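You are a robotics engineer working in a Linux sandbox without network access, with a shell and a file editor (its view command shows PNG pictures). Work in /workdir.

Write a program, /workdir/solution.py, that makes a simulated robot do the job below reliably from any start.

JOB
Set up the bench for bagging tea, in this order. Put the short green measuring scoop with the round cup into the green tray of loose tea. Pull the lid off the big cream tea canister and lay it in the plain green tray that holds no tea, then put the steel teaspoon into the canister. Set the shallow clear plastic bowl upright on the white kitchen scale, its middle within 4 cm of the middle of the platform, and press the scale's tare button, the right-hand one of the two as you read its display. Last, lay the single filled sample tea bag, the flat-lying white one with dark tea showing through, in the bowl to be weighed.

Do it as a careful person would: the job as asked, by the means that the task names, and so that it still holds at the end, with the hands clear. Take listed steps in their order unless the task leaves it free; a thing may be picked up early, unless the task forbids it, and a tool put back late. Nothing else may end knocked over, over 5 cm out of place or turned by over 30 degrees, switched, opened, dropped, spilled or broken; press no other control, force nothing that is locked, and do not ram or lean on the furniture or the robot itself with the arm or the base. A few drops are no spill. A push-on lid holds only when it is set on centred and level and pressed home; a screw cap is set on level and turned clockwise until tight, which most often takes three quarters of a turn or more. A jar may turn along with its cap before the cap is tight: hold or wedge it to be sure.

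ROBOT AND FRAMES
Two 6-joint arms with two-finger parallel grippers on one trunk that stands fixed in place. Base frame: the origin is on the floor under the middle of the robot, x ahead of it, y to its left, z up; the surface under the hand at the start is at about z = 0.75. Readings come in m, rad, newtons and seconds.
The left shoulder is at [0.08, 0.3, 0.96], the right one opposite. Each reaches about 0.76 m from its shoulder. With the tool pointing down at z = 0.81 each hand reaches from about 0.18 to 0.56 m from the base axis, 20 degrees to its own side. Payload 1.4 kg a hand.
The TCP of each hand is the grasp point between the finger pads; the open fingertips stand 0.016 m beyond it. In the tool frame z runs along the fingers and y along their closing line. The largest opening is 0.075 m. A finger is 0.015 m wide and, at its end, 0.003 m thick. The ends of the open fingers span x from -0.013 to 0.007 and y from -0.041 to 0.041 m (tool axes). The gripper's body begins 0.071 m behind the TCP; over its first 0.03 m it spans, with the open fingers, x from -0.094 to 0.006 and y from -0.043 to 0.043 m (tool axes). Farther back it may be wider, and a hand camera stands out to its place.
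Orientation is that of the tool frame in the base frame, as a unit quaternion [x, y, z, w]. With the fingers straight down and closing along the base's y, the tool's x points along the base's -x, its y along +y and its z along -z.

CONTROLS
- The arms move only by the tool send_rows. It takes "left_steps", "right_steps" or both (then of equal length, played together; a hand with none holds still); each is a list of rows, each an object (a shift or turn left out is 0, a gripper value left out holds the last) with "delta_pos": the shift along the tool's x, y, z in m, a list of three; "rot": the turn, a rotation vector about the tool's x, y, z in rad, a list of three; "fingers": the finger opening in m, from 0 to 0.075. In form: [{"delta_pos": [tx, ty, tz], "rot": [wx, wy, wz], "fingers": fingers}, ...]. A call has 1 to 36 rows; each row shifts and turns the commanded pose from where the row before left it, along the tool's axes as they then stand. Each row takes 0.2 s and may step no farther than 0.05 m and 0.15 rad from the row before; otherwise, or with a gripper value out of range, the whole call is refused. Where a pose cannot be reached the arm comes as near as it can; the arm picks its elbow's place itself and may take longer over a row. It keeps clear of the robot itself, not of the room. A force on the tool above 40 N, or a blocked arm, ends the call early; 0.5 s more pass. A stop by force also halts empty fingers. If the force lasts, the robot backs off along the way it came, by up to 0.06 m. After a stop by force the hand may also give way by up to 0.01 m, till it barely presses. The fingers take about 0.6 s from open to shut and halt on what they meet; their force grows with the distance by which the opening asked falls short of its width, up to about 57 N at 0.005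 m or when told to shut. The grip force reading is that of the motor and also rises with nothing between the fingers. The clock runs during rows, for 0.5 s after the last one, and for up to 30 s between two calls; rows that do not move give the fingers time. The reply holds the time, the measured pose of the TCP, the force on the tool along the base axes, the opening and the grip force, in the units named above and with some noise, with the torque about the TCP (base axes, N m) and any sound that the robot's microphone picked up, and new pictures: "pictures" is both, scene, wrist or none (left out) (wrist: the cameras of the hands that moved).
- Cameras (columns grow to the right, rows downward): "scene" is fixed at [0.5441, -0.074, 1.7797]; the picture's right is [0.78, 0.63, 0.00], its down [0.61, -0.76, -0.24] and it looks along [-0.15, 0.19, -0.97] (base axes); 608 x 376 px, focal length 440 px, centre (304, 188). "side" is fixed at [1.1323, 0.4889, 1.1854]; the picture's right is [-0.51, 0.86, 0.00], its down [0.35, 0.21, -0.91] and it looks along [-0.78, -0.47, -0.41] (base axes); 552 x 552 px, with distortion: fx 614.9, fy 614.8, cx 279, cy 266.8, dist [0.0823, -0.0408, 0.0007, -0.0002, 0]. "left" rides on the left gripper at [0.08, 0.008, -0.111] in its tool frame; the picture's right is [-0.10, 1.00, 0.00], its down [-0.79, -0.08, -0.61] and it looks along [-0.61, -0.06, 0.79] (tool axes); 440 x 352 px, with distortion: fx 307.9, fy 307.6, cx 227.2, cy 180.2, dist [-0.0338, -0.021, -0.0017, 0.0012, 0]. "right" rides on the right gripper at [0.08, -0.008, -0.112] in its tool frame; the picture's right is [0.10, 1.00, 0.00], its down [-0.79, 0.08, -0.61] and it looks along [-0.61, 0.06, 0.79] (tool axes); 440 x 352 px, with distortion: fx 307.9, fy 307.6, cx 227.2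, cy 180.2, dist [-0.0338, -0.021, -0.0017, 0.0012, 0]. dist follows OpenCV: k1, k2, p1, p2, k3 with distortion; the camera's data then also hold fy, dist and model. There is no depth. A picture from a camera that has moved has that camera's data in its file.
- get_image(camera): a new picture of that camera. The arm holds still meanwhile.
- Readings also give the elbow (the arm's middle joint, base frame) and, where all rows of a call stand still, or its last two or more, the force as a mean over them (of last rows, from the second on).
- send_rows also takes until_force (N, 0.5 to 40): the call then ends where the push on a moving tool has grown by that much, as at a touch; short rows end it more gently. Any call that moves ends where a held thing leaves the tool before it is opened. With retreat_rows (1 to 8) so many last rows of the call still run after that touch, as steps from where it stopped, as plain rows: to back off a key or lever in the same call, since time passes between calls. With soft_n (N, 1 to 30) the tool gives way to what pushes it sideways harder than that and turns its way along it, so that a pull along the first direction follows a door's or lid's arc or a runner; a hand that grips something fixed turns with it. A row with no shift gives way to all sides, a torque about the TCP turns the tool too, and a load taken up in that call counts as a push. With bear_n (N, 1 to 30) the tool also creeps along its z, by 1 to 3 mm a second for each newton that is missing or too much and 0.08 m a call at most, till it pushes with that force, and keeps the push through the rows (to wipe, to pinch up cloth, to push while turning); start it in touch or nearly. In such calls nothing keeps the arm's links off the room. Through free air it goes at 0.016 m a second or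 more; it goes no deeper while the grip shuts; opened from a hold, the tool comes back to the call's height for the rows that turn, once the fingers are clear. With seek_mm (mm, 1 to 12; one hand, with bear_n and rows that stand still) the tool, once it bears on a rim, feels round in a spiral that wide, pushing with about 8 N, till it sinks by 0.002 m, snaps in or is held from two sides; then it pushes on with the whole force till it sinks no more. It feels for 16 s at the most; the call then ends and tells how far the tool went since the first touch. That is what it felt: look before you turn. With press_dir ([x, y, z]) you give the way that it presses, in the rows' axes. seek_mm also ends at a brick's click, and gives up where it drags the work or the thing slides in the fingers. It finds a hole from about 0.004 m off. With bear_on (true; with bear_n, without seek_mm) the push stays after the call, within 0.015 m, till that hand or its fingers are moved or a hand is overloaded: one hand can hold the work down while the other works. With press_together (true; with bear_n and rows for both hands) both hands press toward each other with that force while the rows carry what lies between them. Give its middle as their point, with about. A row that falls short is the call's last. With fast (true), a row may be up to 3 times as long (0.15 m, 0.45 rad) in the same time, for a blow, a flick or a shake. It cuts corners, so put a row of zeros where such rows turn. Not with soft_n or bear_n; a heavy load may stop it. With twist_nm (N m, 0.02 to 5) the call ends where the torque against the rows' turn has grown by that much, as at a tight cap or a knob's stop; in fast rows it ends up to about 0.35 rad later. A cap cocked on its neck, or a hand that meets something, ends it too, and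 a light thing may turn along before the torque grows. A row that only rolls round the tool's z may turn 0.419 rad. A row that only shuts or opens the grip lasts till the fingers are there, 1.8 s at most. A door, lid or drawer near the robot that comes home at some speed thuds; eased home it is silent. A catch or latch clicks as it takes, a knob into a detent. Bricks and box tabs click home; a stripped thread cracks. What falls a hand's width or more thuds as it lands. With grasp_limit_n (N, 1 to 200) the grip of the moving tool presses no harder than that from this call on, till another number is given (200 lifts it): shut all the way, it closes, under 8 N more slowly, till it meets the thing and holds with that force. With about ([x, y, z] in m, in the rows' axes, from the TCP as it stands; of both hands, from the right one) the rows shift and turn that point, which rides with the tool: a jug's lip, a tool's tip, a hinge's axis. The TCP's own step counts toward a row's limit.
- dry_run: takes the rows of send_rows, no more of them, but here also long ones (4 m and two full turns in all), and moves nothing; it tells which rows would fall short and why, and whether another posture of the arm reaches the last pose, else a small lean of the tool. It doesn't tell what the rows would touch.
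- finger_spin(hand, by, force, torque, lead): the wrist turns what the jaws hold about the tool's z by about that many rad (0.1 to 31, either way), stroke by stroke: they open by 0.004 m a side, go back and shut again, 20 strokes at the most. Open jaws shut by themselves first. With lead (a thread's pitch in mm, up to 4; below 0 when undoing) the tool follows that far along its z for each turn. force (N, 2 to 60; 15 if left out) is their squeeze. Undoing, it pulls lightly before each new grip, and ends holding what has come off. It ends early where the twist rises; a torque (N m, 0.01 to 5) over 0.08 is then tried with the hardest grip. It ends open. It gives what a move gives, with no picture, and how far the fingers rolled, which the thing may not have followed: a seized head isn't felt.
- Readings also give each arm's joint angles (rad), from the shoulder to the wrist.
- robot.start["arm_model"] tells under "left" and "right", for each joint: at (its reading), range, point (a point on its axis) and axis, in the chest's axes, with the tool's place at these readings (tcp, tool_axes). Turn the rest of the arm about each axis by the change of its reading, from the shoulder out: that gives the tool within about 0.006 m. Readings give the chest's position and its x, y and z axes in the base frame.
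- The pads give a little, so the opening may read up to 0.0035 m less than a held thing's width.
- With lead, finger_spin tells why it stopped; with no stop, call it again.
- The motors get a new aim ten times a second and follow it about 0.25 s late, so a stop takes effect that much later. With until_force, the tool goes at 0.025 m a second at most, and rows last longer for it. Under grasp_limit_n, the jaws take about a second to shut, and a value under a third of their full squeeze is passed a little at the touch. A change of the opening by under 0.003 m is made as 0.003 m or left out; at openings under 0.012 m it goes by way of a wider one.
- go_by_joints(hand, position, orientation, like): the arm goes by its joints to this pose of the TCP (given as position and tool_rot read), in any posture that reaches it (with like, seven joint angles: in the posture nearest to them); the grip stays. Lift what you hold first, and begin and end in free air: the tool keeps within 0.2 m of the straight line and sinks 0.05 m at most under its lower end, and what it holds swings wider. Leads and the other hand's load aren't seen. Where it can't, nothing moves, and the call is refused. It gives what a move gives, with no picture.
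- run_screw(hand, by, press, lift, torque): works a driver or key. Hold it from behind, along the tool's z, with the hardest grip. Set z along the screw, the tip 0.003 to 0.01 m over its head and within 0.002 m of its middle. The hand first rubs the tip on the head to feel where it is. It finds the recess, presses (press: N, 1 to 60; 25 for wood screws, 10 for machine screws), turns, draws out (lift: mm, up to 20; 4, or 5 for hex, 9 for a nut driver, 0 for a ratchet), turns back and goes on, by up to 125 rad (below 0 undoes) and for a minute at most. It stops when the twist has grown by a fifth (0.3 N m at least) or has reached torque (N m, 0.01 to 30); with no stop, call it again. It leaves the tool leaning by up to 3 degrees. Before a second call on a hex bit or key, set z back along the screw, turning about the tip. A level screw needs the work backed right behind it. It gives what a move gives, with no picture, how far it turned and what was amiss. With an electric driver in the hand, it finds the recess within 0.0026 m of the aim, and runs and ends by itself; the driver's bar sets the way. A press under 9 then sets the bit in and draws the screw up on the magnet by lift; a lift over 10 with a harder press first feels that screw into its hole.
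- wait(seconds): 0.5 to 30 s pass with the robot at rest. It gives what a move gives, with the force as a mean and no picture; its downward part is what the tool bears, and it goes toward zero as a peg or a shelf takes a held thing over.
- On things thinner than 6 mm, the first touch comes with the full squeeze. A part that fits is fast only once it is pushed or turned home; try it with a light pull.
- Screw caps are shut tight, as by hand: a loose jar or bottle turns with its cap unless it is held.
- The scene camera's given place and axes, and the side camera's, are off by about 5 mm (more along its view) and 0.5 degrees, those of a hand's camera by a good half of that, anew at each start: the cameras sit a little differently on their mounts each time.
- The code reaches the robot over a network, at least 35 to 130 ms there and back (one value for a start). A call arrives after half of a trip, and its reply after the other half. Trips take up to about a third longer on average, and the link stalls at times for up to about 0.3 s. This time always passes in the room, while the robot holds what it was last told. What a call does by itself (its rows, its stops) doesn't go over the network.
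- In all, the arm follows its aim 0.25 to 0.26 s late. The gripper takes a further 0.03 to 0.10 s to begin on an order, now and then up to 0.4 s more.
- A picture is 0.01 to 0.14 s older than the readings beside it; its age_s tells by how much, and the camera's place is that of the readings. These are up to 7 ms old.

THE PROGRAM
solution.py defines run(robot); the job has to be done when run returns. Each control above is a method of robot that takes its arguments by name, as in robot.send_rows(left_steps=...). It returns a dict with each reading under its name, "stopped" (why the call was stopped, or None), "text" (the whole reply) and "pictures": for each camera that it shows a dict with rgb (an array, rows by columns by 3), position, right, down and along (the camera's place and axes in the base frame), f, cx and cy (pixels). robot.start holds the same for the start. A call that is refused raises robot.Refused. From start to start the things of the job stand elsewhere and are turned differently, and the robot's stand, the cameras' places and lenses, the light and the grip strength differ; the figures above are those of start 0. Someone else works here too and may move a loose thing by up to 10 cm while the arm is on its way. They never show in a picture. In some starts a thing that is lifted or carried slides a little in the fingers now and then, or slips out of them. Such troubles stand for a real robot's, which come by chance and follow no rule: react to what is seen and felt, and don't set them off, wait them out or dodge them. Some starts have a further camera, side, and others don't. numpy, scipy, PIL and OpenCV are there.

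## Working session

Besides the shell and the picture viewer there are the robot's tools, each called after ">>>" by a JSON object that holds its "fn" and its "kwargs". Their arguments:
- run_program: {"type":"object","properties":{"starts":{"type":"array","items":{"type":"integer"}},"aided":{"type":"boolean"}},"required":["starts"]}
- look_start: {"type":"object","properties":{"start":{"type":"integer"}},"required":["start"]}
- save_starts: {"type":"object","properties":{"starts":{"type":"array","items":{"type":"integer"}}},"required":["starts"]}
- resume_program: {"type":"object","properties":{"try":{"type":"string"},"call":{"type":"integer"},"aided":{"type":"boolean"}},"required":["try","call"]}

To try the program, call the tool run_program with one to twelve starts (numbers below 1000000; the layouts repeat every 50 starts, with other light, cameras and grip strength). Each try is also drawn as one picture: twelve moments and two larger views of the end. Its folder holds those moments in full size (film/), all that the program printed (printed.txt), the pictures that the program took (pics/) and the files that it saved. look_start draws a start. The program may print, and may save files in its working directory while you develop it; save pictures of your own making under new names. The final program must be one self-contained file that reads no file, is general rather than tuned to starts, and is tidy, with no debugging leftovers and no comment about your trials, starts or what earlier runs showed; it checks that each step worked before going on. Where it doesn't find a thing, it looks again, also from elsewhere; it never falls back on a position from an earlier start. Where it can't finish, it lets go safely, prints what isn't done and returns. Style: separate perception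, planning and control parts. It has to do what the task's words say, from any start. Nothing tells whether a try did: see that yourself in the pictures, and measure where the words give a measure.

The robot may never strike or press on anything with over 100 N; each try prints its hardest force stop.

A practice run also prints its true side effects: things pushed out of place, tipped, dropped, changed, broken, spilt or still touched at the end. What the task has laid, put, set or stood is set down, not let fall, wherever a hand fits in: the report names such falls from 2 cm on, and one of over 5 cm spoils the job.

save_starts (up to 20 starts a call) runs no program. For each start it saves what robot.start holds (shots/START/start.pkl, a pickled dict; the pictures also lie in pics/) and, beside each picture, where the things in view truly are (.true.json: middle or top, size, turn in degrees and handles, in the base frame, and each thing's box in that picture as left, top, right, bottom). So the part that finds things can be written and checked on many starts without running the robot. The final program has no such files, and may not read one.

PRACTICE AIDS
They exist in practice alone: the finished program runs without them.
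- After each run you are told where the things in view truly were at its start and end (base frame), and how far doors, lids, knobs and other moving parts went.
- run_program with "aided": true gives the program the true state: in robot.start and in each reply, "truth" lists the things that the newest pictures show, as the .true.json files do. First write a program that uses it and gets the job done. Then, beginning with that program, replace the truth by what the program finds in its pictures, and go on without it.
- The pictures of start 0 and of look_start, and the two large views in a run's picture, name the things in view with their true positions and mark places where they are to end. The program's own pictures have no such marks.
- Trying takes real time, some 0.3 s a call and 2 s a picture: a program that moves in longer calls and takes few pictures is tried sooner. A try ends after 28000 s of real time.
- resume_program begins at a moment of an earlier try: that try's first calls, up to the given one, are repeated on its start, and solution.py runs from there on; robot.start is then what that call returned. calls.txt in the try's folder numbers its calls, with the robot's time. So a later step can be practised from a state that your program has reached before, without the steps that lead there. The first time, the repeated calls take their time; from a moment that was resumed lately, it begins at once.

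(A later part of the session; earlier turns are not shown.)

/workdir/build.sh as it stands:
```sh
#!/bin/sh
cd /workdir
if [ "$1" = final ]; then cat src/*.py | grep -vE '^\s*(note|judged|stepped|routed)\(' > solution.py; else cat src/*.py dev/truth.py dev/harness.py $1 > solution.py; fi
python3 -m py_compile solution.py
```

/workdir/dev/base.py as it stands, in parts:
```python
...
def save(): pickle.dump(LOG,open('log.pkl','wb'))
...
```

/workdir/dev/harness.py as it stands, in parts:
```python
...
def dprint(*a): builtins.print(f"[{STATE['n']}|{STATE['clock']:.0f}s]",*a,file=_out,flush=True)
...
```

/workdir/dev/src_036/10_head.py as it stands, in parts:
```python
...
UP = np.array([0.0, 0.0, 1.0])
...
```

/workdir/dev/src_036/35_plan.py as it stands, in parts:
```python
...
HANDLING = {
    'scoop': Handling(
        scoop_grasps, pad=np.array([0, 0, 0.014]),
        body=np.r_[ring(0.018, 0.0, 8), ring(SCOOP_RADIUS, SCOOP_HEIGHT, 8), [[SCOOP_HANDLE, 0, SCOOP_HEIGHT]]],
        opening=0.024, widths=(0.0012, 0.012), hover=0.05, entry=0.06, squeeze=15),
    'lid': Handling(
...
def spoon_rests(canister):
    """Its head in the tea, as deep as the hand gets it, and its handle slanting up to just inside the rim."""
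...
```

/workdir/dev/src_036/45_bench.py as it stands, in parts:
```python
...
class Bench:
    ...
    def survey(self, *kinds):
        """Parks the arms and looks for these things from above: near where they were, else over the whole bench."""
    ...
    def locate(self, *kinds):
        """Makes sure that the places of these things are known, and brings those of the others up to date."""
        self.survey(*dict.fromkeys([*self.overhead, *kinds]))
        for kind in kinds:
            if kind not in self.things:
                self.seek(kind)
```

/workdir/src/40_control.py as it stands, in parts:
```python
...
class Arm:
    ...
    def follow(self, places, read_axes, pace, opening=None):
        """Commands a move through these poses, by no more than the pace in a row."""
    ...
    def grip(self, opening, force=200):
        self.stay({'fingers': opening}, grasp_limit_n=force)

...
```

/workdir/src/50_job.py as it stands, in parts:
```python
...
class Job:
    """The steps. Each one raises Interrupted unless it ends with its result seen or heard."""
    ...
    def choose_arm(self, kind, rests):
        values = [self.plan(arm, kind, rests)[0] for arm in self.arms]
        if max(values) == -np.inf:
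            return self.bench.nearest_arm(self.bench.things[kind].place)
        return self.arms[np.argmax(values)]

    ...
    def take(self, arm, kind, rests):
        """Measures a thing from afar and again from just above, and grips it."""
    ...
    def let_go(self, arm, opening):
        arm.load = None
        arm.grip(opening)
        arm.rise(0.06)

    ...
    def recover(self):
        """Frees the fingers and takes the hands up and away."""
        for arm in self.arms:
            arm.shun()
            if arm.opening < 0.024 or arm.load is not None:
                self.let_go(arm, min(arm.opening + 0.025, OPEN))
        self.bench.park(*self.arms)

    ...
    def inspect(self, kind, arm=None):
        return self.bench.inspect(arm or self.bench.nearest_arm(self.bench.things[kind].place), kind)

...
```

```bash
cd /workdir && cat dev/harness.py dev/x_spoon.py; cat tools/brief.sh; tools/brief.sh 044 "TRIAL|STOPPED" 110
```

```text
# ---------------- development harness ----------------
import builtins, pickle, traceback, time
np.set_printoptions(precision=1,suppress=True,linewidth=220)
_out=open('out.txt','w'); LOG=[]; TRUTH={}; STATE={'n':0,'clock':0}
def dprint(*a): builtins.print(f"[{STATE['n']}|{STATE['clock']:.0f}s]",*a,file=_out,flush=True)
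def print(*a): builtins.print(*a); dprint('PRINT',*a)
def mm(v): return np.round(np.asarray(v)*1000).astype(int)
WATCH=('measuring scoop','tea tray','stock canister','spare tray','teaspoon','weighing bowl','scale platform','sample tea bag','lid','pink basket'); LASTPOS={}
class Spy:
    def __init__(s,r): s.r=r; s.start=r.start; s.Refused=r.Refused; s.seen(r.start)
    def seen(s,rep):
        for t in rep.get('truth') or []:
            n=t['name']; c=np.array(t.get('centre',t.get('top'))); TRUTH[n]=t; FIRST.setdefault(n,c)
            if n in WATCH:
                if n in LASTPOS and np.linalg.norm(c-LASTPOS[n])>0.006 and n!=TNAME.get(STATE.get('held')):
                    dprint('MOVED',n,mm(LASTPOS[n]),'->',mm(c),'tilt',t.get('tilt'),'hands',*(mm(rep[k+'_position']) for k in('left','right') if k+'_position' in rep)); LASTPOS[n]=c
                elif n not in LASTPOS or n==TNAME.get(STATE.get('held')): LASTPOS[n]=c
        STATE['clock']=rep.get('clock',STATE['clock'])
        txt=rep.get('text','')
        for l in txt.split('\n'):
            if 'sound' in l.lower() or 'heard' in l.lower(): dprint('SOUND',l)
        if 'click' in txt: STATE['click']=1
        for l in txt.split('\n'):
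            if 'out of reach' in l: dprint('SHORT',l)
        if rep.get('stopped'): dprint('STOPPED',rep['stopped'])
        STATE['last']=rep
        return rep
    def __getattr__(s,n):
        def call(**k):
            STATE['n']+=1
            return s.seen(getattr(s.r,n)(**k))
        return call
TNAME={'scoop':'measuring scoop','canister':'lid','lid':'lid','spoon':'teaspoon','bowl':'weighing bowl','bag':'sample tea bag','tare':'tare button'}
def tstr(kind):
    if TNAME.get(kind) not in [t['name'] for t in STATE['last'].get('truth') or []]: return ''
    t=TRUTH.get(TNAME.get(kind))
    return '' if not t else f"T{mm(t.get('centre',t.get('top')))} yaw{t.get('yaw',0):.0f} tilt{t.get('tilt',0)} z{mm(t['foot_top_z']) if 'foot_top_z' in t else ''}"
def desc(k,p,A):
    q=k.inverse(p,A)[0]; return 'pit%.0f lat%.0f roll%.0f rm%.2f'%(np.degrees(np.pi-q[1:4].sum()),np.degrees(q[4]-np.pi/2),np.degrees(q[5]),k.room(p,A))
def snap(a,tag,cam=None):
    cam=cam or a.side; r=a.robot.get_image(camera=cam)
    LOG.append(dict(tag=tag,cam=cam,side=a.side,pic=r['pictures'][cam],p=a.place.copy(),R=a.read_axes.copy(),opening=a.opening,truth=r.get('truth'),eps=a.kinematics.wrist_error.copy(),mount=a.camera.mount.copy(),load=a.load))
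SNAP=('over',)
def judged(what,score,where): dprint('   JUDGE',what,'%.3f'%score,mm(where) if np.ndim(where) else where)
STEPS=[]
Arm.force=property(lambda a: np.array(a.reply.get(f'{a.side}_mean force', a.reply[f'{a.side}_contact_force'])))
def routed(route,gap):
    if gap<0.012: dprint('   ROUTE gap %.0f'%(1000*gap),mm(route[0][0]),mm(route[0][20]),mm(route[0][-1]))
_likeness=likeness
def likeness(a,b,t):
    r=_likeness(a,b,t)
    if r<0.85: dprint('   like#%d'%(len(LOG)-1),t.kind,'%.2f'%r)
    return r
def verdict(spy):
    spy.get_image(camera='scene'); T=TRUTH; W=true_things(T); C=lambda n: np.array(T[n].get('centre',T[n].get('top'))); bad=[]
    def inside(n,tray,z): l=W[tray].local(C(n)); return abs(l[0])<0.13 and abs(l[1])<0.06 and l[2]<z
    if not inside('measuring scoop','tea tray',0.06): bad.append('scoop')
    if not inside('lid','plain tray',0.075): bad.append('lid')
    if not(level_distance(C('teaspoon'),C('stock canister'))<0.05 and T['teaspoon']['foot_top_z'][0]<0.82 and C('teaspoon')[2]>0.78): bad.append('spoon')
    d=level_distance(C('weighing bowl'),C('scale platform'))
    if not(d<0.04 and T['weighing bowl'].get('tilt',0)<6 and C('weighing bowl')[2]>0.79): bad.append('bowl')
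    if not STATE.get('click'): bad.append('tare')
    if not(level_distance(C('sample tea bag'),C('weighing bowl'))<0.045 and C('sample tea bag')[2]>0.78): bad.append('bag')
    shifts={n:int(1000*level_distance(C(n),FIRST[n])) for n in('tea tray','spare tray','stock canister','scale platform','pink basket') if n in FIRST}
    dprint('VERDICT','FAILED %s'%bad if bad else 'ok','bowl %.0f'%(1000*d),'scoop tilt',T['measuring scoop'].get('tilt'),'bag %.0f'%(1000*level_distance(C('sample tea bag'),C('weighing bowl'))),'shifts',{k:v for k,v in shifts.items() if v>3})
FIRST={}
def stepped(arm,place,press): STEPS.append('%d/%d/%.0f'%(1000*(arm.place[2]-place[2]),1000*press,arm.force[2]))
def note(tag,kind,arm,place,axes):
    if tag in('lifted','release','over','down','left'): kind=STATE.get('held') or kind
    if STEPS and tag in('at','down','touch'): dprint('    steps z/press/f',' '.join(STEPS)); STEPS.clear()
    if tag in('hold','release'): dprint(tag,kind,arm.side,mm(place),desc(arm.kinematics,place,axes)); return
    if tag=='at': STATE['held']=kind
    if tag=='left': STATE['held']=None
    if tag in SNAP: snap(arm,f'{kind} {tag}')
    dprint(' ',tag,kind,'err',mm(arm.place-place),'deg',np.degrees(rotation_vector(arm.axes@axes.T)),'lead',mm(arm.aim_place-arm.place),'f',arm.force,'open %.1f'%(arm.opening*1000),arm.reply[arm.side+'_gripper_force'],tstr(kind))
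_look=Arm.look
def look(a):
    eps=a.kinematics.wrist_error.copy(); cov=a.camera.wrist_covariance.copy(); v=_look(a)
    LOG.append(dict(tag='look',cam=a.side,side=a.side,pic=a.reply['pictures'][a.side],p=a.place.copy(),R=a.read_axes.copy(),opening=a.opening,truth=a.reply.get('truth'),eps=eps,cov=cov,mount=a.camera.mount.copy(),load=a.load))
    STATE['arm']=a
    return v
Arm.look=look
_scene=Bench.scene_view
def scene_view(b):
    v=_scene(b); r=STATE['last']; LOG.append(dict(tag='scene',cam='scene',pic=r['pictures']['scene'],truth=r.get('truth'),clear=np.packbits(v.clear>0.5))); STATE['arm']=None
    return v
Bench.scene_view=scene_view
def report(g,guess,span,trusted,sure,t0,how):
    try: W=true_things(TRUTH)
    except Exception: W={}
    L=LOOKS[guess.kind]
    t=W.get({'open canister':'canister','scale front':'scale'}.get(guess.kind,guess.kind)); a=STATE.get('arm')
    LOG[-1].setdefault('sights',[]).append((guess.kind,guess.place,guess.yaw,span,trusted,g.thing.place.copy(),g.thing.yaw,g.twist,g.quality))
    LOG[-1]['tag']=f'{how} {guess.kind} {g.quality:.2f}' if a else 'scene'
    dprint(f"   {how}#{len(LOG)-1} {a.side[0] if a else 'S'} {guess.kind} q{g.quality:.2f}{'' if g.quality>=sure else ' FAIL'}",mm(g.thing.place),'yaw%.0f'%np.degrees(g.thing.yaw),
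           *(('err',mm(g.thing.place-t.place),'%.0f'%np.degrees(wrap(2*(g.thing.yaw-t.yaw))/2) if L.period else '') if t else ()),*(('tw',np.degrees(g.twist)) if a else ()))
_measure=measure; SEEN=[]
def measure(*a,**k):
    r=_measure(*a,**k); SEEN.append(r[0]); return r
_sight=sight
def sight(view,guess,span,trusted=False):
    SEEN.clear(); r=_sight(view,guess,span,trusted)
    report(max(SEEN,key=lambda s:s.quality),guess,span,trusted,LOOKS[guess.kind].sure,0,'see'); return r
_confirm=confirm
def confirm(view,thing):
    SEEN.clear(); r=_confirm(view,thing)
    report(SEEN[-1],thing,0.016,True,0 if r else 9,0,'conf'); return r
_run=run
def run(robot):
    try:
        spy=Spy(robot); _run(spy)
        if TRUTH: verdict(spy)
    except Exception: dprint(traceback.format_exc()); raise
    finally: pickle.dump(LOG,open('log.pkl','wb'))

# ---- experiment: how the spoon sits in the grip ----
def do(self):
    b=self.bench; b.survey('tea tray','plain tray','canister','spoon','bowl','scale','basket','bag')
    can=b.things['canister']; _obs=b.obstacles; b.obstacles=lambda *a:[replace(t,kind='open canister') if t.kind=='canister' else t for t in _obs(*a)]; rests=lambda: spoon_rests(can); h=HANDLING['spoon']
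    def st(arm):
        r=arm.robot.get_image(camera=arm.side); t=TRUTH['teaspoon']; return '%.1f/%d/%d'%(1000*arm.opening,t.get('tilt',0),1000*t['centre'][2]-750)
    arm=self.arms[0]; b.inspect(arm,'scale'); b.inspect(arm,'bowl')
    for n,(F,off,tilt) in enumerate(TRIALS):
        try:
            b.locate('spoon'); h.squeeze=abs(F); h.grasps=lambda t,hd: across_grasps(t,[-0.036],np.arange(-40,41,5),[-tilt,tilt]); h.pad=np.array([0.001,off,0.016])
            self.take(arm,'spoon',rests); place,axes=arm.place,arm.axes; out=[tilt,st(arm)]
            if F<0: arm.grip(0.0,200); out.append('clamp '+st(arm))
            try:
                arm.rise(0.03); out.append(st(arm))
                for k in range(1):
                    arm.follow([arm.aim_place+[0.01,0,0],arm.aim_place+[0,0.01,0],arm.aim_place]*4,[arm.aim_axes]*12,0.011); out.append(st(arm))
                arm.lower(place,axes,0.003)
            except Interrupted as e: out.append('STOP '+st(arm))
            self.let_go(arm,h.opening); out.append('after '+st(arm))
            dprint('TRIAL',arm.side,F,off,*out)
        except Interrupted as e:
            dprint('TRIAL',arm.side,F,off,tilt,e); self.recover(); arm.kinematics.shunned.clear()
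        if TRUTH['teaspoon']['centre'][2]<0.7: break
TRIALS=[(F,o,t) for t in (8,16) for o in (0,0.003,-0.003) for F in (200,-30)]
Job.do=do
def verdict(spy): pass
#!/bin/sh
# brief.sh RUNPREFIX [pattern]
for f in /workdir/runs/$1*/out.txt; do echo "== $(basename $(dirname $f))"; grep -E "${2:-MOVED|STOPPED|SHORT|ROUTE|Trouble|Not done|VERDICT|Traceback|Error|FAIL|thud}" $f | grep -v "MOVED sample tea bag.*tilt" | cut -c1-${3:-170}; done
== 044_start116
[35|53s] STOPPED stopped in row 3 (left hand): the held thing left the tool; the commanded pose is now the mea
[38|55s] TRIAL left 1.9/32/87/-13 1.9/32/87/-14 STOP 0.0/40/97/-180
== 044_start121
[50|67s] TRIAL left 6.8/42/0/-8 6.8/43/1/-8 6.8/42/0/-8
[94|116s] TRIAL left 6.8/43/1/-8 6.8/43/1/-8 6.8/43/1/-9
[136|163s] TRIAL left 6.7/42/2/-8 6.7/42/2/-9 6.7/42/2/-9
[179|213s] TRIAL left 6.7/42/13/-8 6.7/42/14/-9 6.5/42/14/-9
[219|259s] TRIAL left 6.5/39/12/-8 6.5/39/13/-9 6.5/39/13/-9
[260|305s] TRIAL left 6.5/42/14/-7 6.5/42/14/-8 6.5/42/14/-8
[301|351s] TRIAL left 6.5/38/18/-7 6.5/39/18/-7 6.5/38/18/-8
[343|399s] TRIAL left 6.5/42/18/-7 6.5/42/18/-7 6.5/42/18/-8
[383|445s] TRIAL left 6.5/41/18/-7 6.5/40/18/-8 6.5/40/18/-8
[424|492s] TRIAL left 6.8/37/1/-8 6.8/37/1/-8 6.8/37/1/-9
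[465|538s] TRIAL left 6.8/42/3/-7 6.8/41/2/-8 6.8/41/2/-8
[511|589s] TRIAL left 6.8/40/0/-7 6.8/40/0/-8 6.8/40/0/-9
[537|620s] STOPPED stopped in row 3 (left hand): the held thing left the tool; the commanded pose is now the m
[541|624s] TRIAL left 6.8/39/4/-8 6.8/39/4/-7 STOP 0.0/0/5/-108
[583|671s] TRIAL left 6.7/41/5/-7 6.7/41/5/-7 6.7/40/5/-9
== 044_start126
[33|44s] STOPPED stopped in row 2 (right hand): the held thing left the tool; the commanded pose is now the me
[37|47s] TRIAL right 7.0/40/7/-11 STOP 0.0/42/0/-43
[78|88s] TRIAL right 7.0/42/4/-11 7.0/42/3/-13 7.0/42/4/-13
[103|117s] STOPPED stopped in row 2 (right hand): the held thing left the tool; the commanded pose is now the 
[107|120s] TRIAL right 7.0/44/4/-12 STOP 0.0/0/13/-41
[149|162s] TRIAL right 6.7/26/13/-11 6.7/27/13/-13 6.7/27/13/-13
[188|202s] TRIAL right 6.4/44/12/-12 6.4/44/14/-13 6.4/44/13/-13
[229|243s] TRIAL right 7.0/44/5/-11 7.0/44/5/-13 7.0/44/5/-13
[269|283s] TRIAL right 6.7/44/5/-12 6.7/44/5/-12 6.7/44/5/-13
[309|324s] TRIAL right 6.7/38/5/-12 6.7/39/5/-13 6.7/38/5/-13
[348|364s] TRIAL right 7.0/42/4/-11 7.0/42/4/-13 7.0/42/4/-13
[388|405s] TRIAL right 6.7/41/9/-12 6.7/40/9/-13 6.7/41/8/-13
[428|445s] TRIAL right 7.0/40/4/-11 7.0/40/4/-13 7.0/39/4/-13
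[468|485s] TRIAL right 7.0/43/6/-12 7.0/42/6/-12 7.0/43/6/-15
[508|526s] TRIAL right 6.7/41/1/-11 6.7/42/0/-13 6.7/41/1/-14
[550|567s] TRIAL right 6.7/47/2/-12 6.7/46/2/-13 6.7/47/2/-13
== 044_start160
[49|64s] TRIAL left 6.5/44/0/-13 6.5/44/0/-14 6.5/43/0/-14
[93|110s] TRIAL left 6.8/30/0/-13 6.8/31/0/-14 6.8/30/1/-14
[135|154s] TRIAL left 6.8/41/1/-13 6.8/42/1/-13 6.8/42/1/-13
[177|198s] TRIAL left 6.8/42/1/-13 6.8/42/1/-14 6.8/42/1/-14
[219|242s] TRIAL left 6.8/29/9/-13 6.8/29/9/-13 6.8/29/9/-15
[260|286s] TRIAL left 6.5/29/13/-13 6.5/29/14/-15 6.5/29/14/-14
[301|329s] TRIAL left 6.5/31/11/-14 6.5/31/12/-15 6.5/31/12/-15
[344|375s] TRIAL left 6.5/33/12/-13 6.5/34/12/-14 6.5/34/12/-14
[385|419s] TRIAL left 6.5/41/3/-12 6.5/41/3/-14 6.5/41/3/-15
[427|463s] TRIAL left 6.8/28/1/-13 6.8/28/1/-15 6.8/28/1/-15
[468|507s] TRIAL left 6.8/33/2/-13 6.8/34/2/-15 6.8/33/2/-15
[508|550s] TRIAL left 6.8/27/1/-14 6.8/27/4/-16 6.8/27/4/-17
[550|594s] TRIAL left 6.5/42/1/-14 6.5/42/2/-16 6.5/42/1/-15
[592|639s] TRIAL left 6.5/45/3/-14 6.5/44/3/-16 6.5/44/3/-15
```

```bash
cd /workdir && cat runs/044_start116/out.txt | cut -c1-220; ls runs/044_start116 runs/044_start116/*/ | head -50
```

```text
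[5|6s]    see#0 S tea tray q0.91 [586  76 746] yaw2 err [-16   6  -4] 0
[5|6s]    see#0 S plain tray q0.90 [574 241 746] yaw4 err [-17   5  -4] 1
[5|6s]    see#0 S canister q0.87 [355 223 749] yaw0 err [-15   3  -1] 
[5|6s]    see#0 S spoon q0.98 [ 313 -126  750] yaw83 err [-13   3   0] 1
[5|6s]    see#0 S bowl q1.00 [355  54 751] yaw-0 err [-15   4   1] 
[5|6s]    see#0 S scale q0.88 [ 516 -108  750] yaw-14 err [-13   6   0] 1
[5|6s]    see#0 S basket q0.99 [ 535 -254  749] yaw-1 err [-12   8  -1] 0
[5|6s]    see#0 S bag q1.00 [ 328 -245  750] yaw1 err [-12   5   0] 1
[7|18s]    see#1 l scale q1.15 [ 525 -115  752] yaw-14 err [-4 -1  2] 1 tw [2.4 1.  0.3]
[9|23s]    see#2 l bowl q1.20 [366  50 750] yaw-0 err [-4  0  0]  tw [ 0.  -0.   0.1]
[14|33s]    see#4 l spoon q1.00 [ 324 -132  752] yaw83 err [-2 -3  2] 1 tw [ 0.2  0.1 -0.3]
[14|33s] hold spoon left [ 321 -155  768] pit12 lat-9 roll-36 rm0.35
[18|38s]    conf#5 l spoon q0.95 [ 320 -143  751] yaw83 err [ -6 -14   1] 1 tw [-0.  -0.   0.1]
[28|46s]     steps z/press/f 15/0/0 12/0/2 7/0/2 7/3/3 6/7/6 6/11/6
[28|46s]   at spoon err [0 0 7] deg [-0.2 -0.   0.1] lead [-2  3 -8] f [ 4.  -6.   3.7] open 26.3 0.1 T[ 326 -129  757] yaw82 tilt0 z[750 764]
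[29|48s]   shut spoon err [-2 -1  7] deg [-0.8  0.4  0.2] lead [ 0  4 -8] f [ 1.1 -2.2  2.9] open 1.9 32.2 T[ 326 -131  761] yaw73 tilt87 z[740 783]
[35|53s] STOPPED stopped in row 3 (left hand): the held thing left the tool; the commanded pose is now the measured one
[37|54s] SOUND heard: thud
[38|55s] TRIAL left 1.9/32/87/-13 1.9/32/87/-14 STOP 0.0/40/97/-180
runs/044_start116:
calls.txt
film
film.png
log.pkl
out.txt
pics
printed.txt
solution.py

runs/044_start116/film/:
00_0s.png
01_6s.png
02_6s.png
03_17s.png
04_23s.png
05_26s.png
06_32s.png
07_38s.png
08_43s.png
09_48s.png
10_53s.png
11_55s.png

runs/044_start116/pics/:
000_left.json
000_left.png
000_right.json
000_right.png
000_scene.json
000_scene.png
000_side.json
000_side.png
006_scene.json
006_scene.png
009_left.json
009_left.png
011_left.json
011_left.png
015_scene.json
015_scene.png
018_left.json
018_left.png
022_left.json
022_left.png
038_left.json
038_left.png
041_left.json
041_left.png
044_left.json
```

```bash
cd /workdir && for r in 036 037 040 041 043; do for f in runs/${r}_*/out.txt; do echo "== $(basename $(dirname $f)) $(grep -E 'shut spoon|hold spoon' $f | sed -E 's/.*(hold spoon [a-z]+ \[[^]]*\] pit[-0-9]+ lat[-0-9]+ roll[-0-9]+).*/\1/; s/.*shut spoon.*(open [0-9.]+ [0-9.]+).*/\1/' | tr '\n' '|') $(grep -c 'left the tool' $f)"; done; done
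```

```text
== 036_start103 hold spoon left [ 315 -123  768] pit5 lat8 roll57|open 6.4 44.2| 1
== 036_start122 hold spoon left [ 306 -164  767] pit4 lat9 roll-111|open 7.0 40.2| 0
== 036_start130 hold spoon left [314 -69 769] pit6 lat8 roll54|open 6.6 47.9| 0
== 036_start153 hold spoon left [ 313 -122  768] pit5 lat8 roll57|open 6.4 41.1| 1
== 036_start172 hold spoon left [ 306 -163  766] pit3 lat9 roll-110|open 7.2 39.7| 1
== 036_start180 hold spoon left [313 -69 767] pit6 lat8 roll55|open 6.6 43.8| 0
== 037_start104 hold spoon left [ 367 -167  766] pit16 lat26 roll57|open 6.3 43.5| 1
== 037_start106 hold spoon right [ 362 -150  766] pit5 lat-14 roll109|open 7.2 41.1| 1
== 037_start107 hold spoon left [ 360 -117  766] pit17 lat25 roll55|open 6.6 48.9| 0
== 037_start108 hold spoon right [390 -99 764] pit3 lat-4 roll-50|open 6.8 45.1| 0
== 037_start109 hold spoon right [ 395 -101  766] pit4 lat-3 roll-44|open 7.4 40.0| 0
== 037_start110 hold spoon left [ 361 -107  765] pit17 lat25 roll55|open 6.6 44.3| 1
== 037_start114 hold spoon right [ 360 -179  765] pit15 lat-32 roll-64|open 8.2 38.1| 1
== 037_start115 hold spoon right [ 383 -135  765] pit4 lat-3 roll-39|open 6.7 40.7| 1
== 040_start116 hold spoon left [ 321 -157  767] pit16 lat-12 roll-36|open 7.0 37.7|hold spoon right [ 359 -165  766] pit-7 lat24 roll106|open 7.4 37.7|hold spoon left [ 359 -171  766] pit24 lat-5 roll-11|open 7.0 40.6| 5
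== 040_start121 hold spoon left [417 -46 766] pit21 lat22 roll45|open 6.7 44.7| 0
== 040_start125 hold spoon left [404 -92 765] pit17 lat-18 roll-45|open 7.0 45.2| 0
== 040_start126 hold spoon right [ 401 -142  766] pit3 lat-4 roll-53|open 6.7 44.2| 0
== 040_start130 hold spoon left [314 -68 767] pit6 lat8 roll55|open 6.4 43.3| 0
== 041_start134 hold spoon left [366 -99 765] pit18 lat25 roll53|open 6.7 46.8| 2
== 041_start135 hold spoon left [414 -58 766] pit21 lat22 roll45|open 6.8 45.9| 0
== 041_start136 hold spoon right [ 346 -208  766] pit1 lat-5 roll102|open 7.7 33.7| 0
== 041_start137 hold spoon left [362 -52 764] pit19 lat24 roll50|open 6.6 45.7| 0
== 041_start138 hold spoon right [ 326 -157  764] pit4 lat-4 roll-45|open 6.8 43.7| 1
== 041_start139 hold spoon left [ 365 -101  766] pit17 lat25 roll53|open 6.7 45.0| 1
== 041_start150 hold spoon left [ 359 -121  767] pit12 lat-9 roll-36|open 7.7 38.7| 0
== 041_start151 hold spoon left [418 -92 766] pit15 lat-9 roll-58|open 7.0 35.7| 0
== 041_start152 hold spoon left [419 -98 765] pit22 lat28 roll49|open 6.6 40.5| 0
== 041_start155 hold spoon right [ 412 -218  764] pit20 lat-29 roll-54|open 8.2 39.7| 0
== 041_start162 hold spoon left [418 -95 764] pit23 lat27 roll47|open 6.9 42.5| 0
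== 041_start163 hold spoon right [ 458 -154  765] pit-1 lat5 roll103|open 7.3 40.8| 0
== 043_start154 hold spoon left [ 365 -165  765] pit16 lat31 roll60|open 6.4 43.3| 0
== 043_start156 hold spoon right [ 361 -151  767] pit5 lat-14 roll109|open 7.3 33.4| 1
== 043_start157 hold spoon left [ 359 -117  766] pit17 lat25 roll55|open 6.4 51.1| 0
== 043_start158 hold spoon right [ 389 -100  765] pit3 lat-4 roll-50|open 6.7 43.8| 0
== 043_start159 hold spoon right [ 400 -104  765] pit4 lat-3 roll-43|open 7.3 36.5| 0
== 043_start160 hold spoon left [ 360 -108  765] pit17 lat25 roll55|open 6.8 33.0|hold spoon left [ 349 -106  765] pit18 lat31 roll58|open 6.2 46.5| 2
== 043_start161 hold spoon left [ 315 -139  766] pit9 lat1 roll-54|open 1.5 51.8| 1
== 043_start164 hold spoon right [ 360 -179  765] pit14 lat-32 roll-65|open 8.1 29.5| 0
== 043_start165 hold spoon right [ 385 -136  766] pit4 lat-3 roll-39|open 7.0 42.4| 0
== 043_start166 hold spoon right [ 321 -169  765] pit6 lat-19 roll109|open 7.2 39.4| 1
== 043_start167 hold spoon left [410 -98 767] pit22 lat-12 roll-28|open 7.0 41.0| 0
== 043_start168 hold spoon right [ 336 -150  765] pit4 lat-3 roll-31|open 7.0 40.5| 0
```

```bash
cd /workdir && grep -E "at spoon|shut spoon|steps|TRIAL|conf" runs/044_start126/out.txt | cut -c1-190 | head -40; grep -n "get_image" runs/044_start126/calls.txt | head -20; ls runs/044_start126/pics | grep right.png | head -30
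```

```text
[17|29s]    conf#5 r spoon q0.79 [ 397 -154  751] yaw-97 err [ 1 17  1] 0 tw [-0.   0.  -0.2]
[28|38s]     steps z/press/f 16/0/1 11/-1/2 8/0/3 3/-1/2 2/1/4 1/4/6 1/8/8 1/12/10
[28|38s]   at spoon err [0 0 2] deg [ 0.4 -0.5 -0.1] lead [-2 -2 -9] f [-1.2 -0.3  4.8] open 26.4 0.0 T[ 396 -171  757] yaw-97 tilt0 z[750 764]
[29|39s]   shut spoon err [-4  0  2] deg [ 0.2  0.5 -0.5] lead [ 2 -1 -8] f [-0.   0.3  4.9] open 7.0 39.7 T[ 392 -171  757] yaw-96 tilt7 z[748 767]
[37|47s] TRIAL right 7.0/40/7/-11 STOP 0.0/42/0/-43
[46|61s]    conf#8 r spoon q0.80 [ 394 -147  751] yaw-98 err [ 1 18  1] 1 tw [ 0. -0. -0.]
[57|70s]     steps z/press/f 17/0/2 12/-1/2 9/0/2 4/0/2 2/1/3 2/4/7 2/8/7 1/12/9
[57|70s]   at spoon err [0 1 3] deg [ 0.5 -0.7  0. ] lead [-3 -3 -9] f [1.  0.5 3.3] open 26.1 0.2 T[ 393 -165  757] yaw-99 tilt0 z[750 764]
[58|71s]   shut spoon err [-3  0  2] deg [ 0.7  0.2 -0.1] lead [ 0 -2 -8] f [-0.2  0.   4.5] open 7.0 42.0 T[ 389 -164  757] yaw-98 tilt4 z[749 765]
[78|88s] TRIAL right 7.0/42/4/-11 7.0/42/3/-13 7.0/42/4/-13
[87|102s]    conf#11 r spoon q0.95 [ 390 -148  750] yaw-99 err [ 0 15  1] -1 tw [ 0.1 -0.  -0. ]
[98|111s]     steps z/press/f 13/0/2 8/-1/0 4/0/1 1/0/2 0/2/5 0/5/6 0/7/8 17/0/2 14/0/1 8/0/3 5/0/2 3/1/4 3/5/6 2/9/8 2/12/10
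[98|111s]   at spoon err [0 0 4] deg [ 0.7 -0.5 -0.2] lead [-2 -1 -9] f [-1.4 -1.2  5. ] open 26.1 0.6 T[ 390 -163  757] yaw-98 tilt5 z[749 765]
[99|113s]   shut spoon err [-1  0  3] deg [ 0.5 -0.3 -0.3] lead [-1 -1 -9] f [-0.8 -0.3  4. ] open 7.0 44.7 T[ 388 -163  757] yaw-98 tilt4 z[749 766]
[107|120s] TRIAL right 7.0/44/4/-12 STOP 0.0/0/13/-41
[115|133s]    conf#14 r spoon q0.85 [ 390 -148  752] yaw-97 err [ 0 12  5] 2 tw [-0.1  0.  -0.5]
[127|143s]     steps z/press/f 14/0/1 11/0/2 7/0/2 2/0/2 0/2/4 0/5/6 0/9/8 0/13/9
[127|143s]   at spoon err [0 1 1] deg [0.  0.1 0.1] lead [-4 -1 -8] f [0.5 0.4 4.6] open 25.8 0.1 T[ 390 -160  757] yaw-99 tilt13 z[747 768]
[128|144s]   shut spoon err [-2  0  1] deg [0.  0.5 0.2] lead [-2  0 -7] f [3.1 1.7 4. ] open 6.7 26.6 T[ 388 -159  757] yaw-98 tilt13 z[746 768]
[149|162s] TRIAL right 6.7/26/13/-11 6.7/27/13/-13 6.7/27/13/-13
[157|175s]    conf#17 r spoon q0.86 [ 387 -147  752] yaw-97 err [ 0 12  5] 1 tw [-0.1  0.  -0.1]
[167|183s]     steps z/press/f 14/0/3 10/0/2 7/0/1 2/0/1 0/1/3 0/4/4 0/6/6 15/0/1 11/0/1 7/0/1 3/0/2 1/1/3 1/5/6 0/9/8 0/12/10
[167|183s]   at spoon err [0 0 1] deg [ 0.1 -0.1 -0.3] lead [-3 -1 -7] f [0.6 0.1 4. ] open 26.4 0.1 T[ 387 -159  757] yaw-98 tilt13 z[747 768]
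[168|185s]   shut spoon err [-3 -1  1] deg [-0.1  0.5 -0.2] lead [-1  0 -7] f [1.  0.4 4.4] open 6.4 44.3 T[ 383 -158  757] yaw-98 tilt12 z[747 768]
[188|202s] TRIAL right 6.4/44/12/-12 6.4/44/14/-13 6.4/44/13/-13
[197|215s]    conf#20 r spoon q0.95 [ 381 -141  750] yaw-100 err [ 0 16  1] -1 tw [ 0.1 -0.  -0. ]
[208|224s]     steps z/press/f 13/0/2 9/0/2 6/0/1 1/0/3 0/2/4 0/5/5 0/7/7 14/0/2 10/0/2 6/0/2 3/0/3 3/4/6 2/8/7 2/11/9
[208|224s]   at spoon err [0 0 3] deg [ 0.4  0.  -0.2] lead [-3 -1 -8] f [-0.9  0.6  3.5] open 26.1 0.7 T[ 381 -157  757] yaw-99 tilt5 z[749 765]
[209|226s]   shut spoon err [-2  0  3] deg [ 0.3  0.5 -0.2] lead [-1 -2 -7] f [-3.5 -1.7  4.4] open 7.0 43.9 T[ 379 -157  757] yaw-98 tilt5 z[749 766]
[229|243s] TRIAL right 7.0/44/5/-11 7.0/44/5/-13 7.0/44/5/-13
[237|256s]    conf#23 r spoon q0.97 [ 378 -141  750] yaw-99 err [ 0 15  1] -1 tw [ 0.1 -0.1  0. ]
[248|265s]     steps z/press/f 13/0/1 9/0/2 5/0/2 1/0/3 0/2/4 0/5/6 0/8/7 17/0/2 13/0/2 9/0/2 5/0/3 3/1/4 3/5/6 2/8/8 2/12/10
[248|265s]   at spoon err [0 0 3] deg [ 0.8 -0.4  0. ] lead [-2 -1 -8] f [-0.3 -0.2  3. ] open 26.4 0.2 T[ 378 -156  757] yaw-98 tilt5 z[749 765]
[249|266s]   shut spoon err [-3  0  3] deg [ 0.6  0.3 -0. ] lead [ 1  0 -7] f [-1.7 -0.6  4.3] open 6.7 43.9 T[ 375 -156  757] yaw-97 tilt5 z[749 766]
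[269|283s] TRIAL right 6.7/44/5/-12 6.7/44/5/-12 6.7/44/5/-13
[277|297s]    conf#26 r spoon q0.92 [ 374 -140  750] yaw-99 err [-1 16  1] -2 tw [ 0.1 -0.   0. ]
[288|305s]     steps z/press/f 13/0/2 10/0/2 5/0/1 1/0/1 0/2/4 0/4/6 0/7/7 15/0/1 11/0/1 7/0/3 4/0/2 2/3/4 2/6/6 2/10/9 1/14/12
[288|305s]   at spoon err [0 0 3] deg [ 0.5 -0.4 -0.1] lead [-3  0 -7] f [ 0.4 -0.6  4.2] open 25.8 0.7 T[ 375 -156  757] yaw-97 tilt5 z[749 765]
[289|307s]   shut spoon err [-2  0  3] deg [ 0.2  0.1 -0.2] lead [-1  1 -7] f [-1.6 -1.3  4.6] open 6.7 38.0 T[ 372 -155  757] yaw-97 tilt5 z[749 766]
[309|324s] TRIAL right 6.7/38/5/-12 6.7/39/5/-13 6.7/38/5/-13
5:5 5.9 s get_image
12:12 20.6 s get_image
31:31 39.9 s get_image
34:34 43.8 s get_image
41:41 52.9 s get_image
60:60 72.2 s get_image
63:63 74.5 s get_image
65:65 75.8 s get_image
82:82 93.8 s get_image
101:101 113.4 s get_image
104:104 116.7 s get_image
110:110 124.9 s get_image
130:130 145.1 s get_image
133:133 147.5 s get_image
135:135 148.7 s get_image
152:152 166.7 s get_image
170:170 185.8 s get_image
173:173 188.1 s get_image
175:175 189.4 s get_image
191:191 206.6 s get_image
000_right.png
009_right.png
011_right.png
017_right.png
021_right.png
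037_right.png
041_right.png
051_right.png
055_right.png
071_right.png
074_right.png
077_right.png
099_right.png
103_right.png
119_right.png
122_right.png
131_right.png
135_right.png
151_right.png
155_right.png
157_right.png
178_right.png
181_right.png
196_right.png
199_right.png
201_right.png
221_right.png
225_right.png
240_right.png
243_right.png
```

```bash
cd /workdir && python3 -c "
from PIL import Image
d='runs/044_start126/pics/'
names=['037','071','119','151','196','240']
ims=[Image.open(d+n+'_right.png').crop((150,110,300,260)).resize((450,450),Image.BICUBIC) for n in names]
W=Image.new('RGB',(1350,900))
for i,m in enumerate(ims): W.paste(m,((i%3)*450,(i//3)*450))
W.save('/tmp/grip126.png')
"
```

```text
(no output)
```

View /tmp/grip126.png

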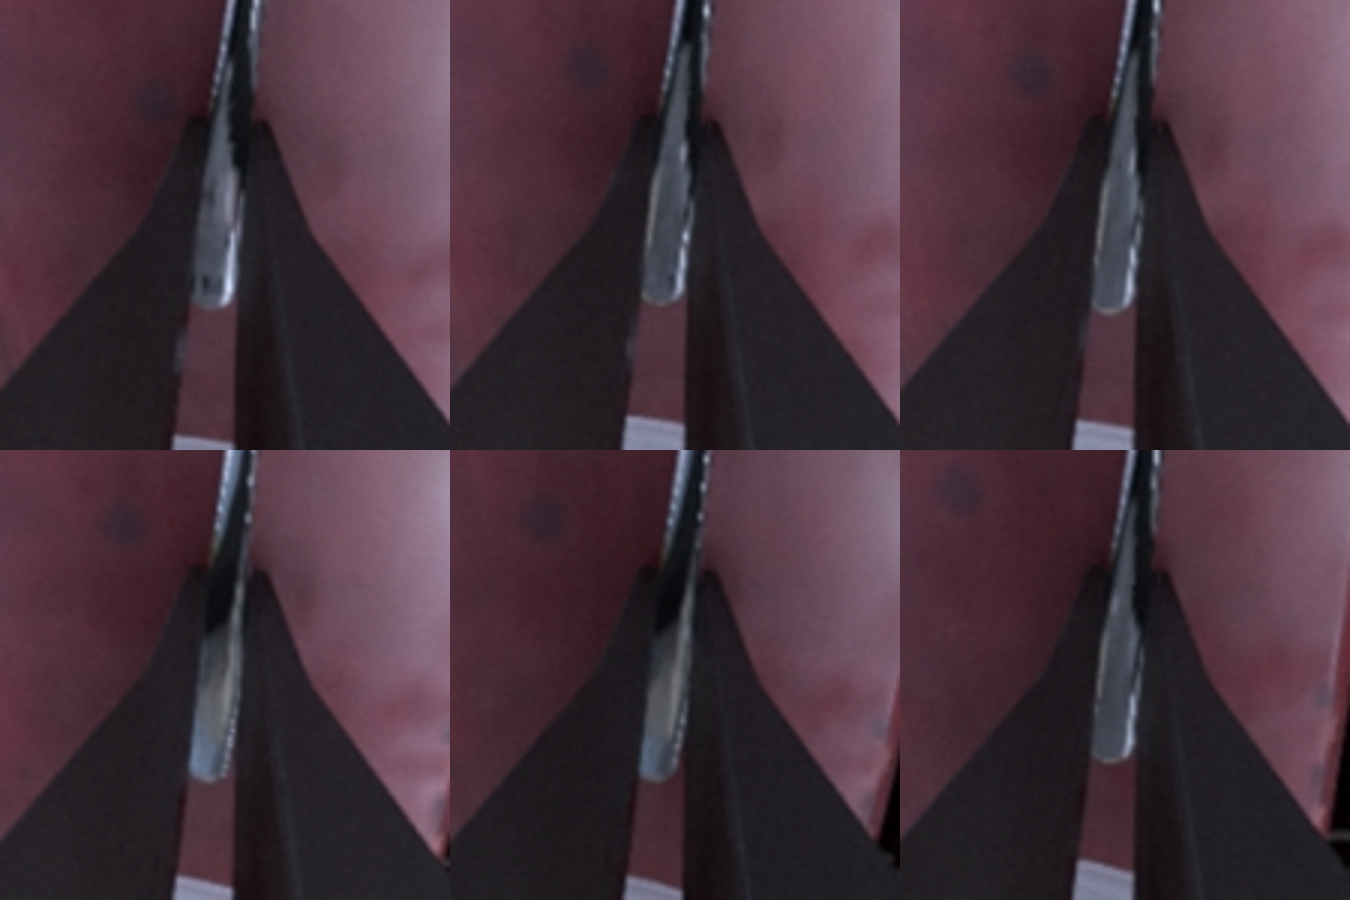

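```bash
cd /workdir && cat > dev/x_cycle2.py <<'EOF'

# ---- experiment: the spoon is lifted again and again with different squeezes ----
def do(self):
    b=self.bench; b.survey('tea tray','plain tray','canister','spoon','bowl','scale','basket','bag')
    can=b.things['canister']; _obs=b.obstacles; b.obstacles=lambda *a:[replace(t,kind='open canister') if t.kind=='canister' else t for t in _obs(*a)]; rests=lambda: spoon_rests(can); h=HANDLING['spoon']
    arm=self.choose_arm('spoon',rests); b.inspect(arm,'scale'); b.inspect(arm,'bowl')
    forces=[8,30,200]; n=0
    while n<42:
        try:
            b.locate('spoon'); h.squeeze=forces[n%3]
            self.take(arm,'spoon',rests); place,axes=arm.place,arm.axes; aim=arm.aim_place.copy(),arm.aim_axes.copy(); load=arm.load
            for k in range(7):
                F=forces[n%3]; n+=1
                if k: arm.load=load; arm.grip(0.0,F)
                w=arm.opening; g=arm.reply[arm.side+'_gripper_force']
                try:
                    arm.follow([place+0.02*UP],[arm.read_axes],0.007)
                    arm.follow([place+0.05*UP,place+0.02*UP],[arm.aim_axes]*2,0.008)
                    arm.follow([aim[0]],[aim[1]],0.006)
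                    ok=arm.opening>0.001
                except Interrupted: ok=False
                dprint('TRIAL',F,'%.1f'%(1000*w),'%.0f'%g,'ok' if ok else 'SLIP %.0f'%(1000*(arm.place[2]-place[2])))
                if not ok or w<0.004: break
                arm.load=None; arm.grip(0.02)
            self.let_go(arm,h.opening)
        except Interrupted as e:
            dprint('TROUBLE',arm.side,e); n+=1; self.recover(); arm.kinematics.shunned.clear()
        arm.robot.get_image(camera='scene')
        if TRUTH['teaspoon']['centre'][2]<0.7: break
Job.do=do
def verdict(spy): pass
EOF
./build.sh dev/x_cycle2.py
```

```text
(no output)
```

>>> {"fn": "run_program", "kwargs": {"starts": [126,121,116,160], "aided": true}}

```text
start 126: the program ran to its end; ended at 528 s after 394 calls; force stops 0; side effects: none; picture: runs/045_start126/film.png
truly, at the start (base frame, m): measuring scoop middle [0.635, 0.178, 0.767], turned -123.0 degrees; tea tray middle [0.652, 0.02, 0.78], turned -88.0 degrees; stock canister middle [0.392, 0.168, 0.8], turned 95.0 degrees; spare tray top [0.641, 0.186, 0.754], turned -87.0 degrees; teaspoon middle [0.396, -0.171, 0.757], turned -97.0 degrees; weighing bowl middle [0.42, 0.0, 0.769], turned -90.0 degrees; scale platform top [0.579, -0.164, 0.782], turned -90.0 degrees; tare button middle [0.489, -0.151, 0.772], slid to -0.0 (shut 0.0, open 0.002); sample tea bag middle [0.39, -0.3, 0.757], turned -90.0 degrees; lid middle [0.392, 0.168, 0.858], turned 95.0 degrees; empty tea bag middle [0.517, -0.308, 0.754]; filled tea bag middle [0.553, 0.323, 0.825], turned -89.0 degrees; empty tea bag middle [0.527, -0.306, 0.758]; empty tea bag middle [0.526, -0.302, 0.756]; empty tea bag middle [0.526, -0.313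, 0.755]; empty tea bag middle [0.534, -0.312, 0.756]
truly, at the end (base frame, m): measuring scoop middle [0.635, 0.178, 0.767], turned -123.0 degrees; tea tray middle [0.652, 0.02, 0.78], turned -88.0 degrees; stock canister middle [0.392, 0.168, 0.8], turned 95.0 degrees; spare tray top [0.641, 0.186, 0.754], turned -87.0 degrees; teaspoon middle [0.368, -0.168, 0.757], turned -100.0 degrees; weighing bowl middle [0.42, 0.0, 0.769], turned -90.0 degrees; scale platform top [0.579, -0.164, 0.782], turned -90.0 degrees; tare button middle [0.489, -0.151, 0.772], slid to -0.0 (shut 0.0, open 0.002); sample tea bag middle [0.39, -0.3, 0.757], turned -90.0 degrees; power button middle [0.495, -0.131, 0.772], slid to -0.0 (shut 0.0, open 0.002); kitchen scale middle [0.556, -0.158, 0.766], turned -105.0 degrees; empty tea bag middle [0.517, -0.308, 0.754]; empty tea bag middle [0.526, -0.302, 0.756]; empty tea bag middle [0.527, -0.306, 0.758]; empty tea bag middle [0.526, -0.313, 0.755]; empty tea bag middle [0.534, -0.312, 0.756]
truly, parts that move: tare button slides from 0 (shut) to 2 (open) mm: -0 at the start, -0 to -0 on the way, -0 at the end; power button slides from 0 (shut) to 2 (open) mm: -0 at the start, -0 to -0 on the way, -0 at the end

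start 121: the program ran to its end; ended at 596 s after 404 calls; force stops 0; side effects: none; picture: runs/045_start121/film.png
truly, at the start (base frame, m): measuring scoop middle [0.685, 0.278, 0.767], turned -123.0 degrees; tea tray middle [0.702, 0.12, 0.78], turned -88.0 degrees; stock canister middle [0.451, 0.268, 0.8], turned 22.0 degrees; spare tray top [0.691, 0.286, 0.754], turned -87.0 degrees; teaspoon middle [0.45, -0.05, 0.757], turned 0.0 degrees; weighing bowl middle [0.47, 0.1, 0.769], turned -90.0 degrees; scale platform top [0.629, -0.064, 0.782], turned -90.0 degrees; tare button middle [0.539, -0.051, 0.772], slid to -0.0 (shut 0.0, open 0.002); sample tea bag middle [0.44, -0.2, 0.757], turned -90.0 degrees; lid middle [0.451, 0.268, 0.858], turned 22.0 degrees; empty tea bag middle [0.567, -0.208, 0.754]; empty tea bag middle [0.577, -0.206, 0.758]; empty tea bag middle [0.576, -0.202, 0.756]; empty tea bag middle [0.587, -0.216, 0.757]; filled tea bag middle [0.603, 0.423, 0.825], turned -89.0 degrees; filled tea bag middle [0.623, 0.424, 0.825], turned -90.0 degrees
truly, at the end (base frame, m): measuring scoop middle [0.685, 0.278, 0.767], turned -123.0 degrees; tea tray middle [0.702, 0.12, 0.78], turned -88.0 degrees; stock canister middle [0.451, 0.268, 0.8], turned 22.0 degrees; spare tray top [0.691, 0.286, 0.754], turned -87.0 degrees; teaspoon middle [0.42, -0.038, 0.755], turned -3.0 degrees; weighing bowl middle [0.47, 0.1, 0.769], turned -90.0 degrees; scale platform top [0.629, -0.064, 0.782], turned -90.0 degrees; tare button middle [0.539, -0.051, 0.772], slid to -0.0 (shut 0.0, open 0.002); sample tea bag middle [0.44, -0.2, 0.757], turned -90.0 degrees; power button middle [0.545, -0.031, 0.772], slid to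 -0.0 (shut 0.0, open 0.002); kitchen scale middle [0.606, -0.058, 0.766], turned -105.0 degrees; empty tea bag middle [0.567, -0.208, 0.754]; empty tea bag middle [0.576, -0.202, 0.756]; empty tea bag middle [0.577, -0.206, 0.758]; empty tea bag middle [0.587, -0.216, 0.757]; batik curtain middle [0.373, -0.229, 0.546], its own corners [[0.345, 0.819, 0.293], [0.366, -1.073, 0.444], [0.378, -1.159, 0.403], [0.422, 0.783, 0.249]], 10% lying open
truly, parts that move: tare button slides from 0 (shut) to 2 (open) mm: -0 at the start, -0 to -0 on the way, -0 at the end; power button slides from 0 (shut) to 2 (open) mm: -0 at the start, -0 to -0 on the way, -0 at the end

start 116: the program ran to its end; ended at 134 s after 89 calls; force stops 0; side effects: teaspoon on the floor; picture: runs/045_start116/film.png
truly, at the start (base frame, m): measuring scoop middle [0.585, 0.228, 0.767], turned -123.0 degrees; tea tray middle [0.602, 0.07, 0.78], turned -88.0 degrees; stock canister middle [0.37, 0.22, 0.8], turned -90.0 degrees; spare tray top [0.591, 0.236, 0.754], turned -87.0 degrees; teaspoon middle [0.326, -0.129, 0.757], turned 82.0 degrees; weighing bowl middle [0.37, 0.05, 0.769], turned -90.0 degrees; scale platform top [0.529, -0.114, 0.782], turned -90.0 degrees; tare button middle [0.439, -0.101, 0.772], slid to -0.0 (shut 0.0, open 0.002); sample tea bag middle [0.34, -0.25, 0.757], turned -90.0 degrees; lid middle [0.37, 0.22, 0.858], turned -90.0 degrees; empty tea bag middle [0.467, -0.258, 0.754]; filled tea bag middle [0.503, 0.373, 0.825], turned -89.0 degrees; empty tea bag middle [0.477, -0.256, 0.758]; empty tea bag middle [0.476, -0.263, 0.755]; empty tea bag middle [0.476, -0.252, 0.756]; empty tea bag middle [0.487, -0.266, 0.757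]
truly, at the end (base frame, m): measuring scoop middle [0.585, 0.228, 0.767], turned -123.0 degrees; tea tray middle [0.602, 0.07, 0.78], turned -88.0 degrees; stock canister middle [0.37, 0.22, 0.8], turned -90.0 degrees; spare tray top [0.591, 0.236, 0.754], turned -87.0 degrees; teaspoon middle [0.247, 0.063, 0.008], turned 122.0 degrees; weighing bowl middle [0.37, 0.05, 0.769], turned -90.0 degrees; scale platform top [0.529, -0.114, 0.782], turned -90.0 degrees; tare button middle [0.439, -0.101, 0.772], slid to -0.0 (shut 0.0, open 0.002); sample tea bag middle [0.34, -0.25, 0.757], turned -90.0 degrees; power button middle [0.445, -0.081, 0.772], slid to -0.0 (shut 0.0, open 0.002); empty tea bag middle [0.467, -0.258, 0.754]; empty tea bag middle [0.476, -0.252, 0.756]; empty tea bag middle [0.477, -0.256, 0.758]; empty tea bag middle [0.476, -0.263, 0.755]; kitchen scale middle [0.506, -0.108, 0.766], turned -105.0 degrees; empty tea bag middle [0.484, -0.262, 0.756]
truly, parts that move: tare button slides from 0 (shut) to 2 (open) mm: -0 at the start, -0 to -0 on the way, -0 at the end; power button slides from 0 (shut) to 2 (open) mm: -0 at the start, -0 to -0 on the way, -0 at the end

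start 160: the program ran to its end; ended at 600 s after 428 calls; force stops 0; side effects: none; picture: runs/045_start160/film.png
truly, at the start (base frame, m): measuring scoop middle [0.635, 0.228, 0.767], turned -123.0 degrees; tea tray middle [0.652, 0.07, 0.78], turned -88.0 degrees; stock canister middle [0.413, 0.224, 0.8], turned 95.0 degrees; spare tray top [0.641, 0.236, 0.754], turned -87.0 degrees; teaspoon middle [0.4, -0.1, 0.757], turned 0.0 degrees; weighing bowl middle [0.42, 0.05, 0.769], turned -90.0 degrees; scale platform top [0.579, -0.114, 0.782], turned -90.0 degrees; tare button middle [0.489, -0.101, 0.772], slid to -0.0 (shut 0.0, open 0.002); sample tea bag middle [0.39, -0.25, 0.757], turned -90.0 degrees; lid middle [0.413, 0.224, 0.858], turned 95.0 degrees; empty tea bag middle [0.517, -0.258, 0.754]; empty tea bag middle [0.527, -0.256, 0.758]; empty tea bag middle [0.526, -0.252, 0.756]; filled tea bag middle [0.553, 0.373, 0.825], turned -89.0 degrees; empty tea bag middle [0.537, -0.266, 0.757]; filled tea bag middle [0.573, 0.374, 0.825], turned -90.0 degrees
truly, at the end (base frame, m): measuring scoop middle [0.635, 0.228, 0.767], turned -123.0 degrees; tea tray middle [0.652, 0.07, 0.78], turned -88.0 degrees; stock canister middle [0.413, 0.224, 0.8], turned 95.0 degrees; spare tray top [0.641, 0.236, 0.754], turned -87.0 degrees; teaspoon middle [0.376, -0.091, 0.755], turned 0.0 degrees; weighing bowl middle [0.42, 0.05, 0.769], turned -90.0 degrees; scale platform top [0.579, -0.114, 0.782], turned -90.0 degrees; tare button middle [0.489, -0.101, 0.772], slid to -0.0 (shut 0.0, open 0.002); sample tea bag middle [0.39, -0.25, 0.757], turned -90.0 degrees; power button middle [0.495, -0.081, 0.772], slid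 to -0.0 (shut 0.0, open 0.002); kitchen scale middle [0.556, -0.108, 0.766], turned -105.0 degrees; empty tea bag middle [0.517, -0.258, 0.754]; empty tea bag middle [0.526, -0.252, 0.756]; empty tea bag middle [0.527, -0.256, 0.758]; empty tea bag middle [0.526, -0.263, 0.755]; empty tea bag middle [0.537, -0.266, 0.757]
truly, parts that move: tare button slides from 0 (shut) to 2 (open) mm: -0 at the start, -0 to -0 on the way, -0 at the end; power button slides from 0 (shut) to 2 (open) mm: -0 at the start, -0 to -0 on the way, -0 at the end
```

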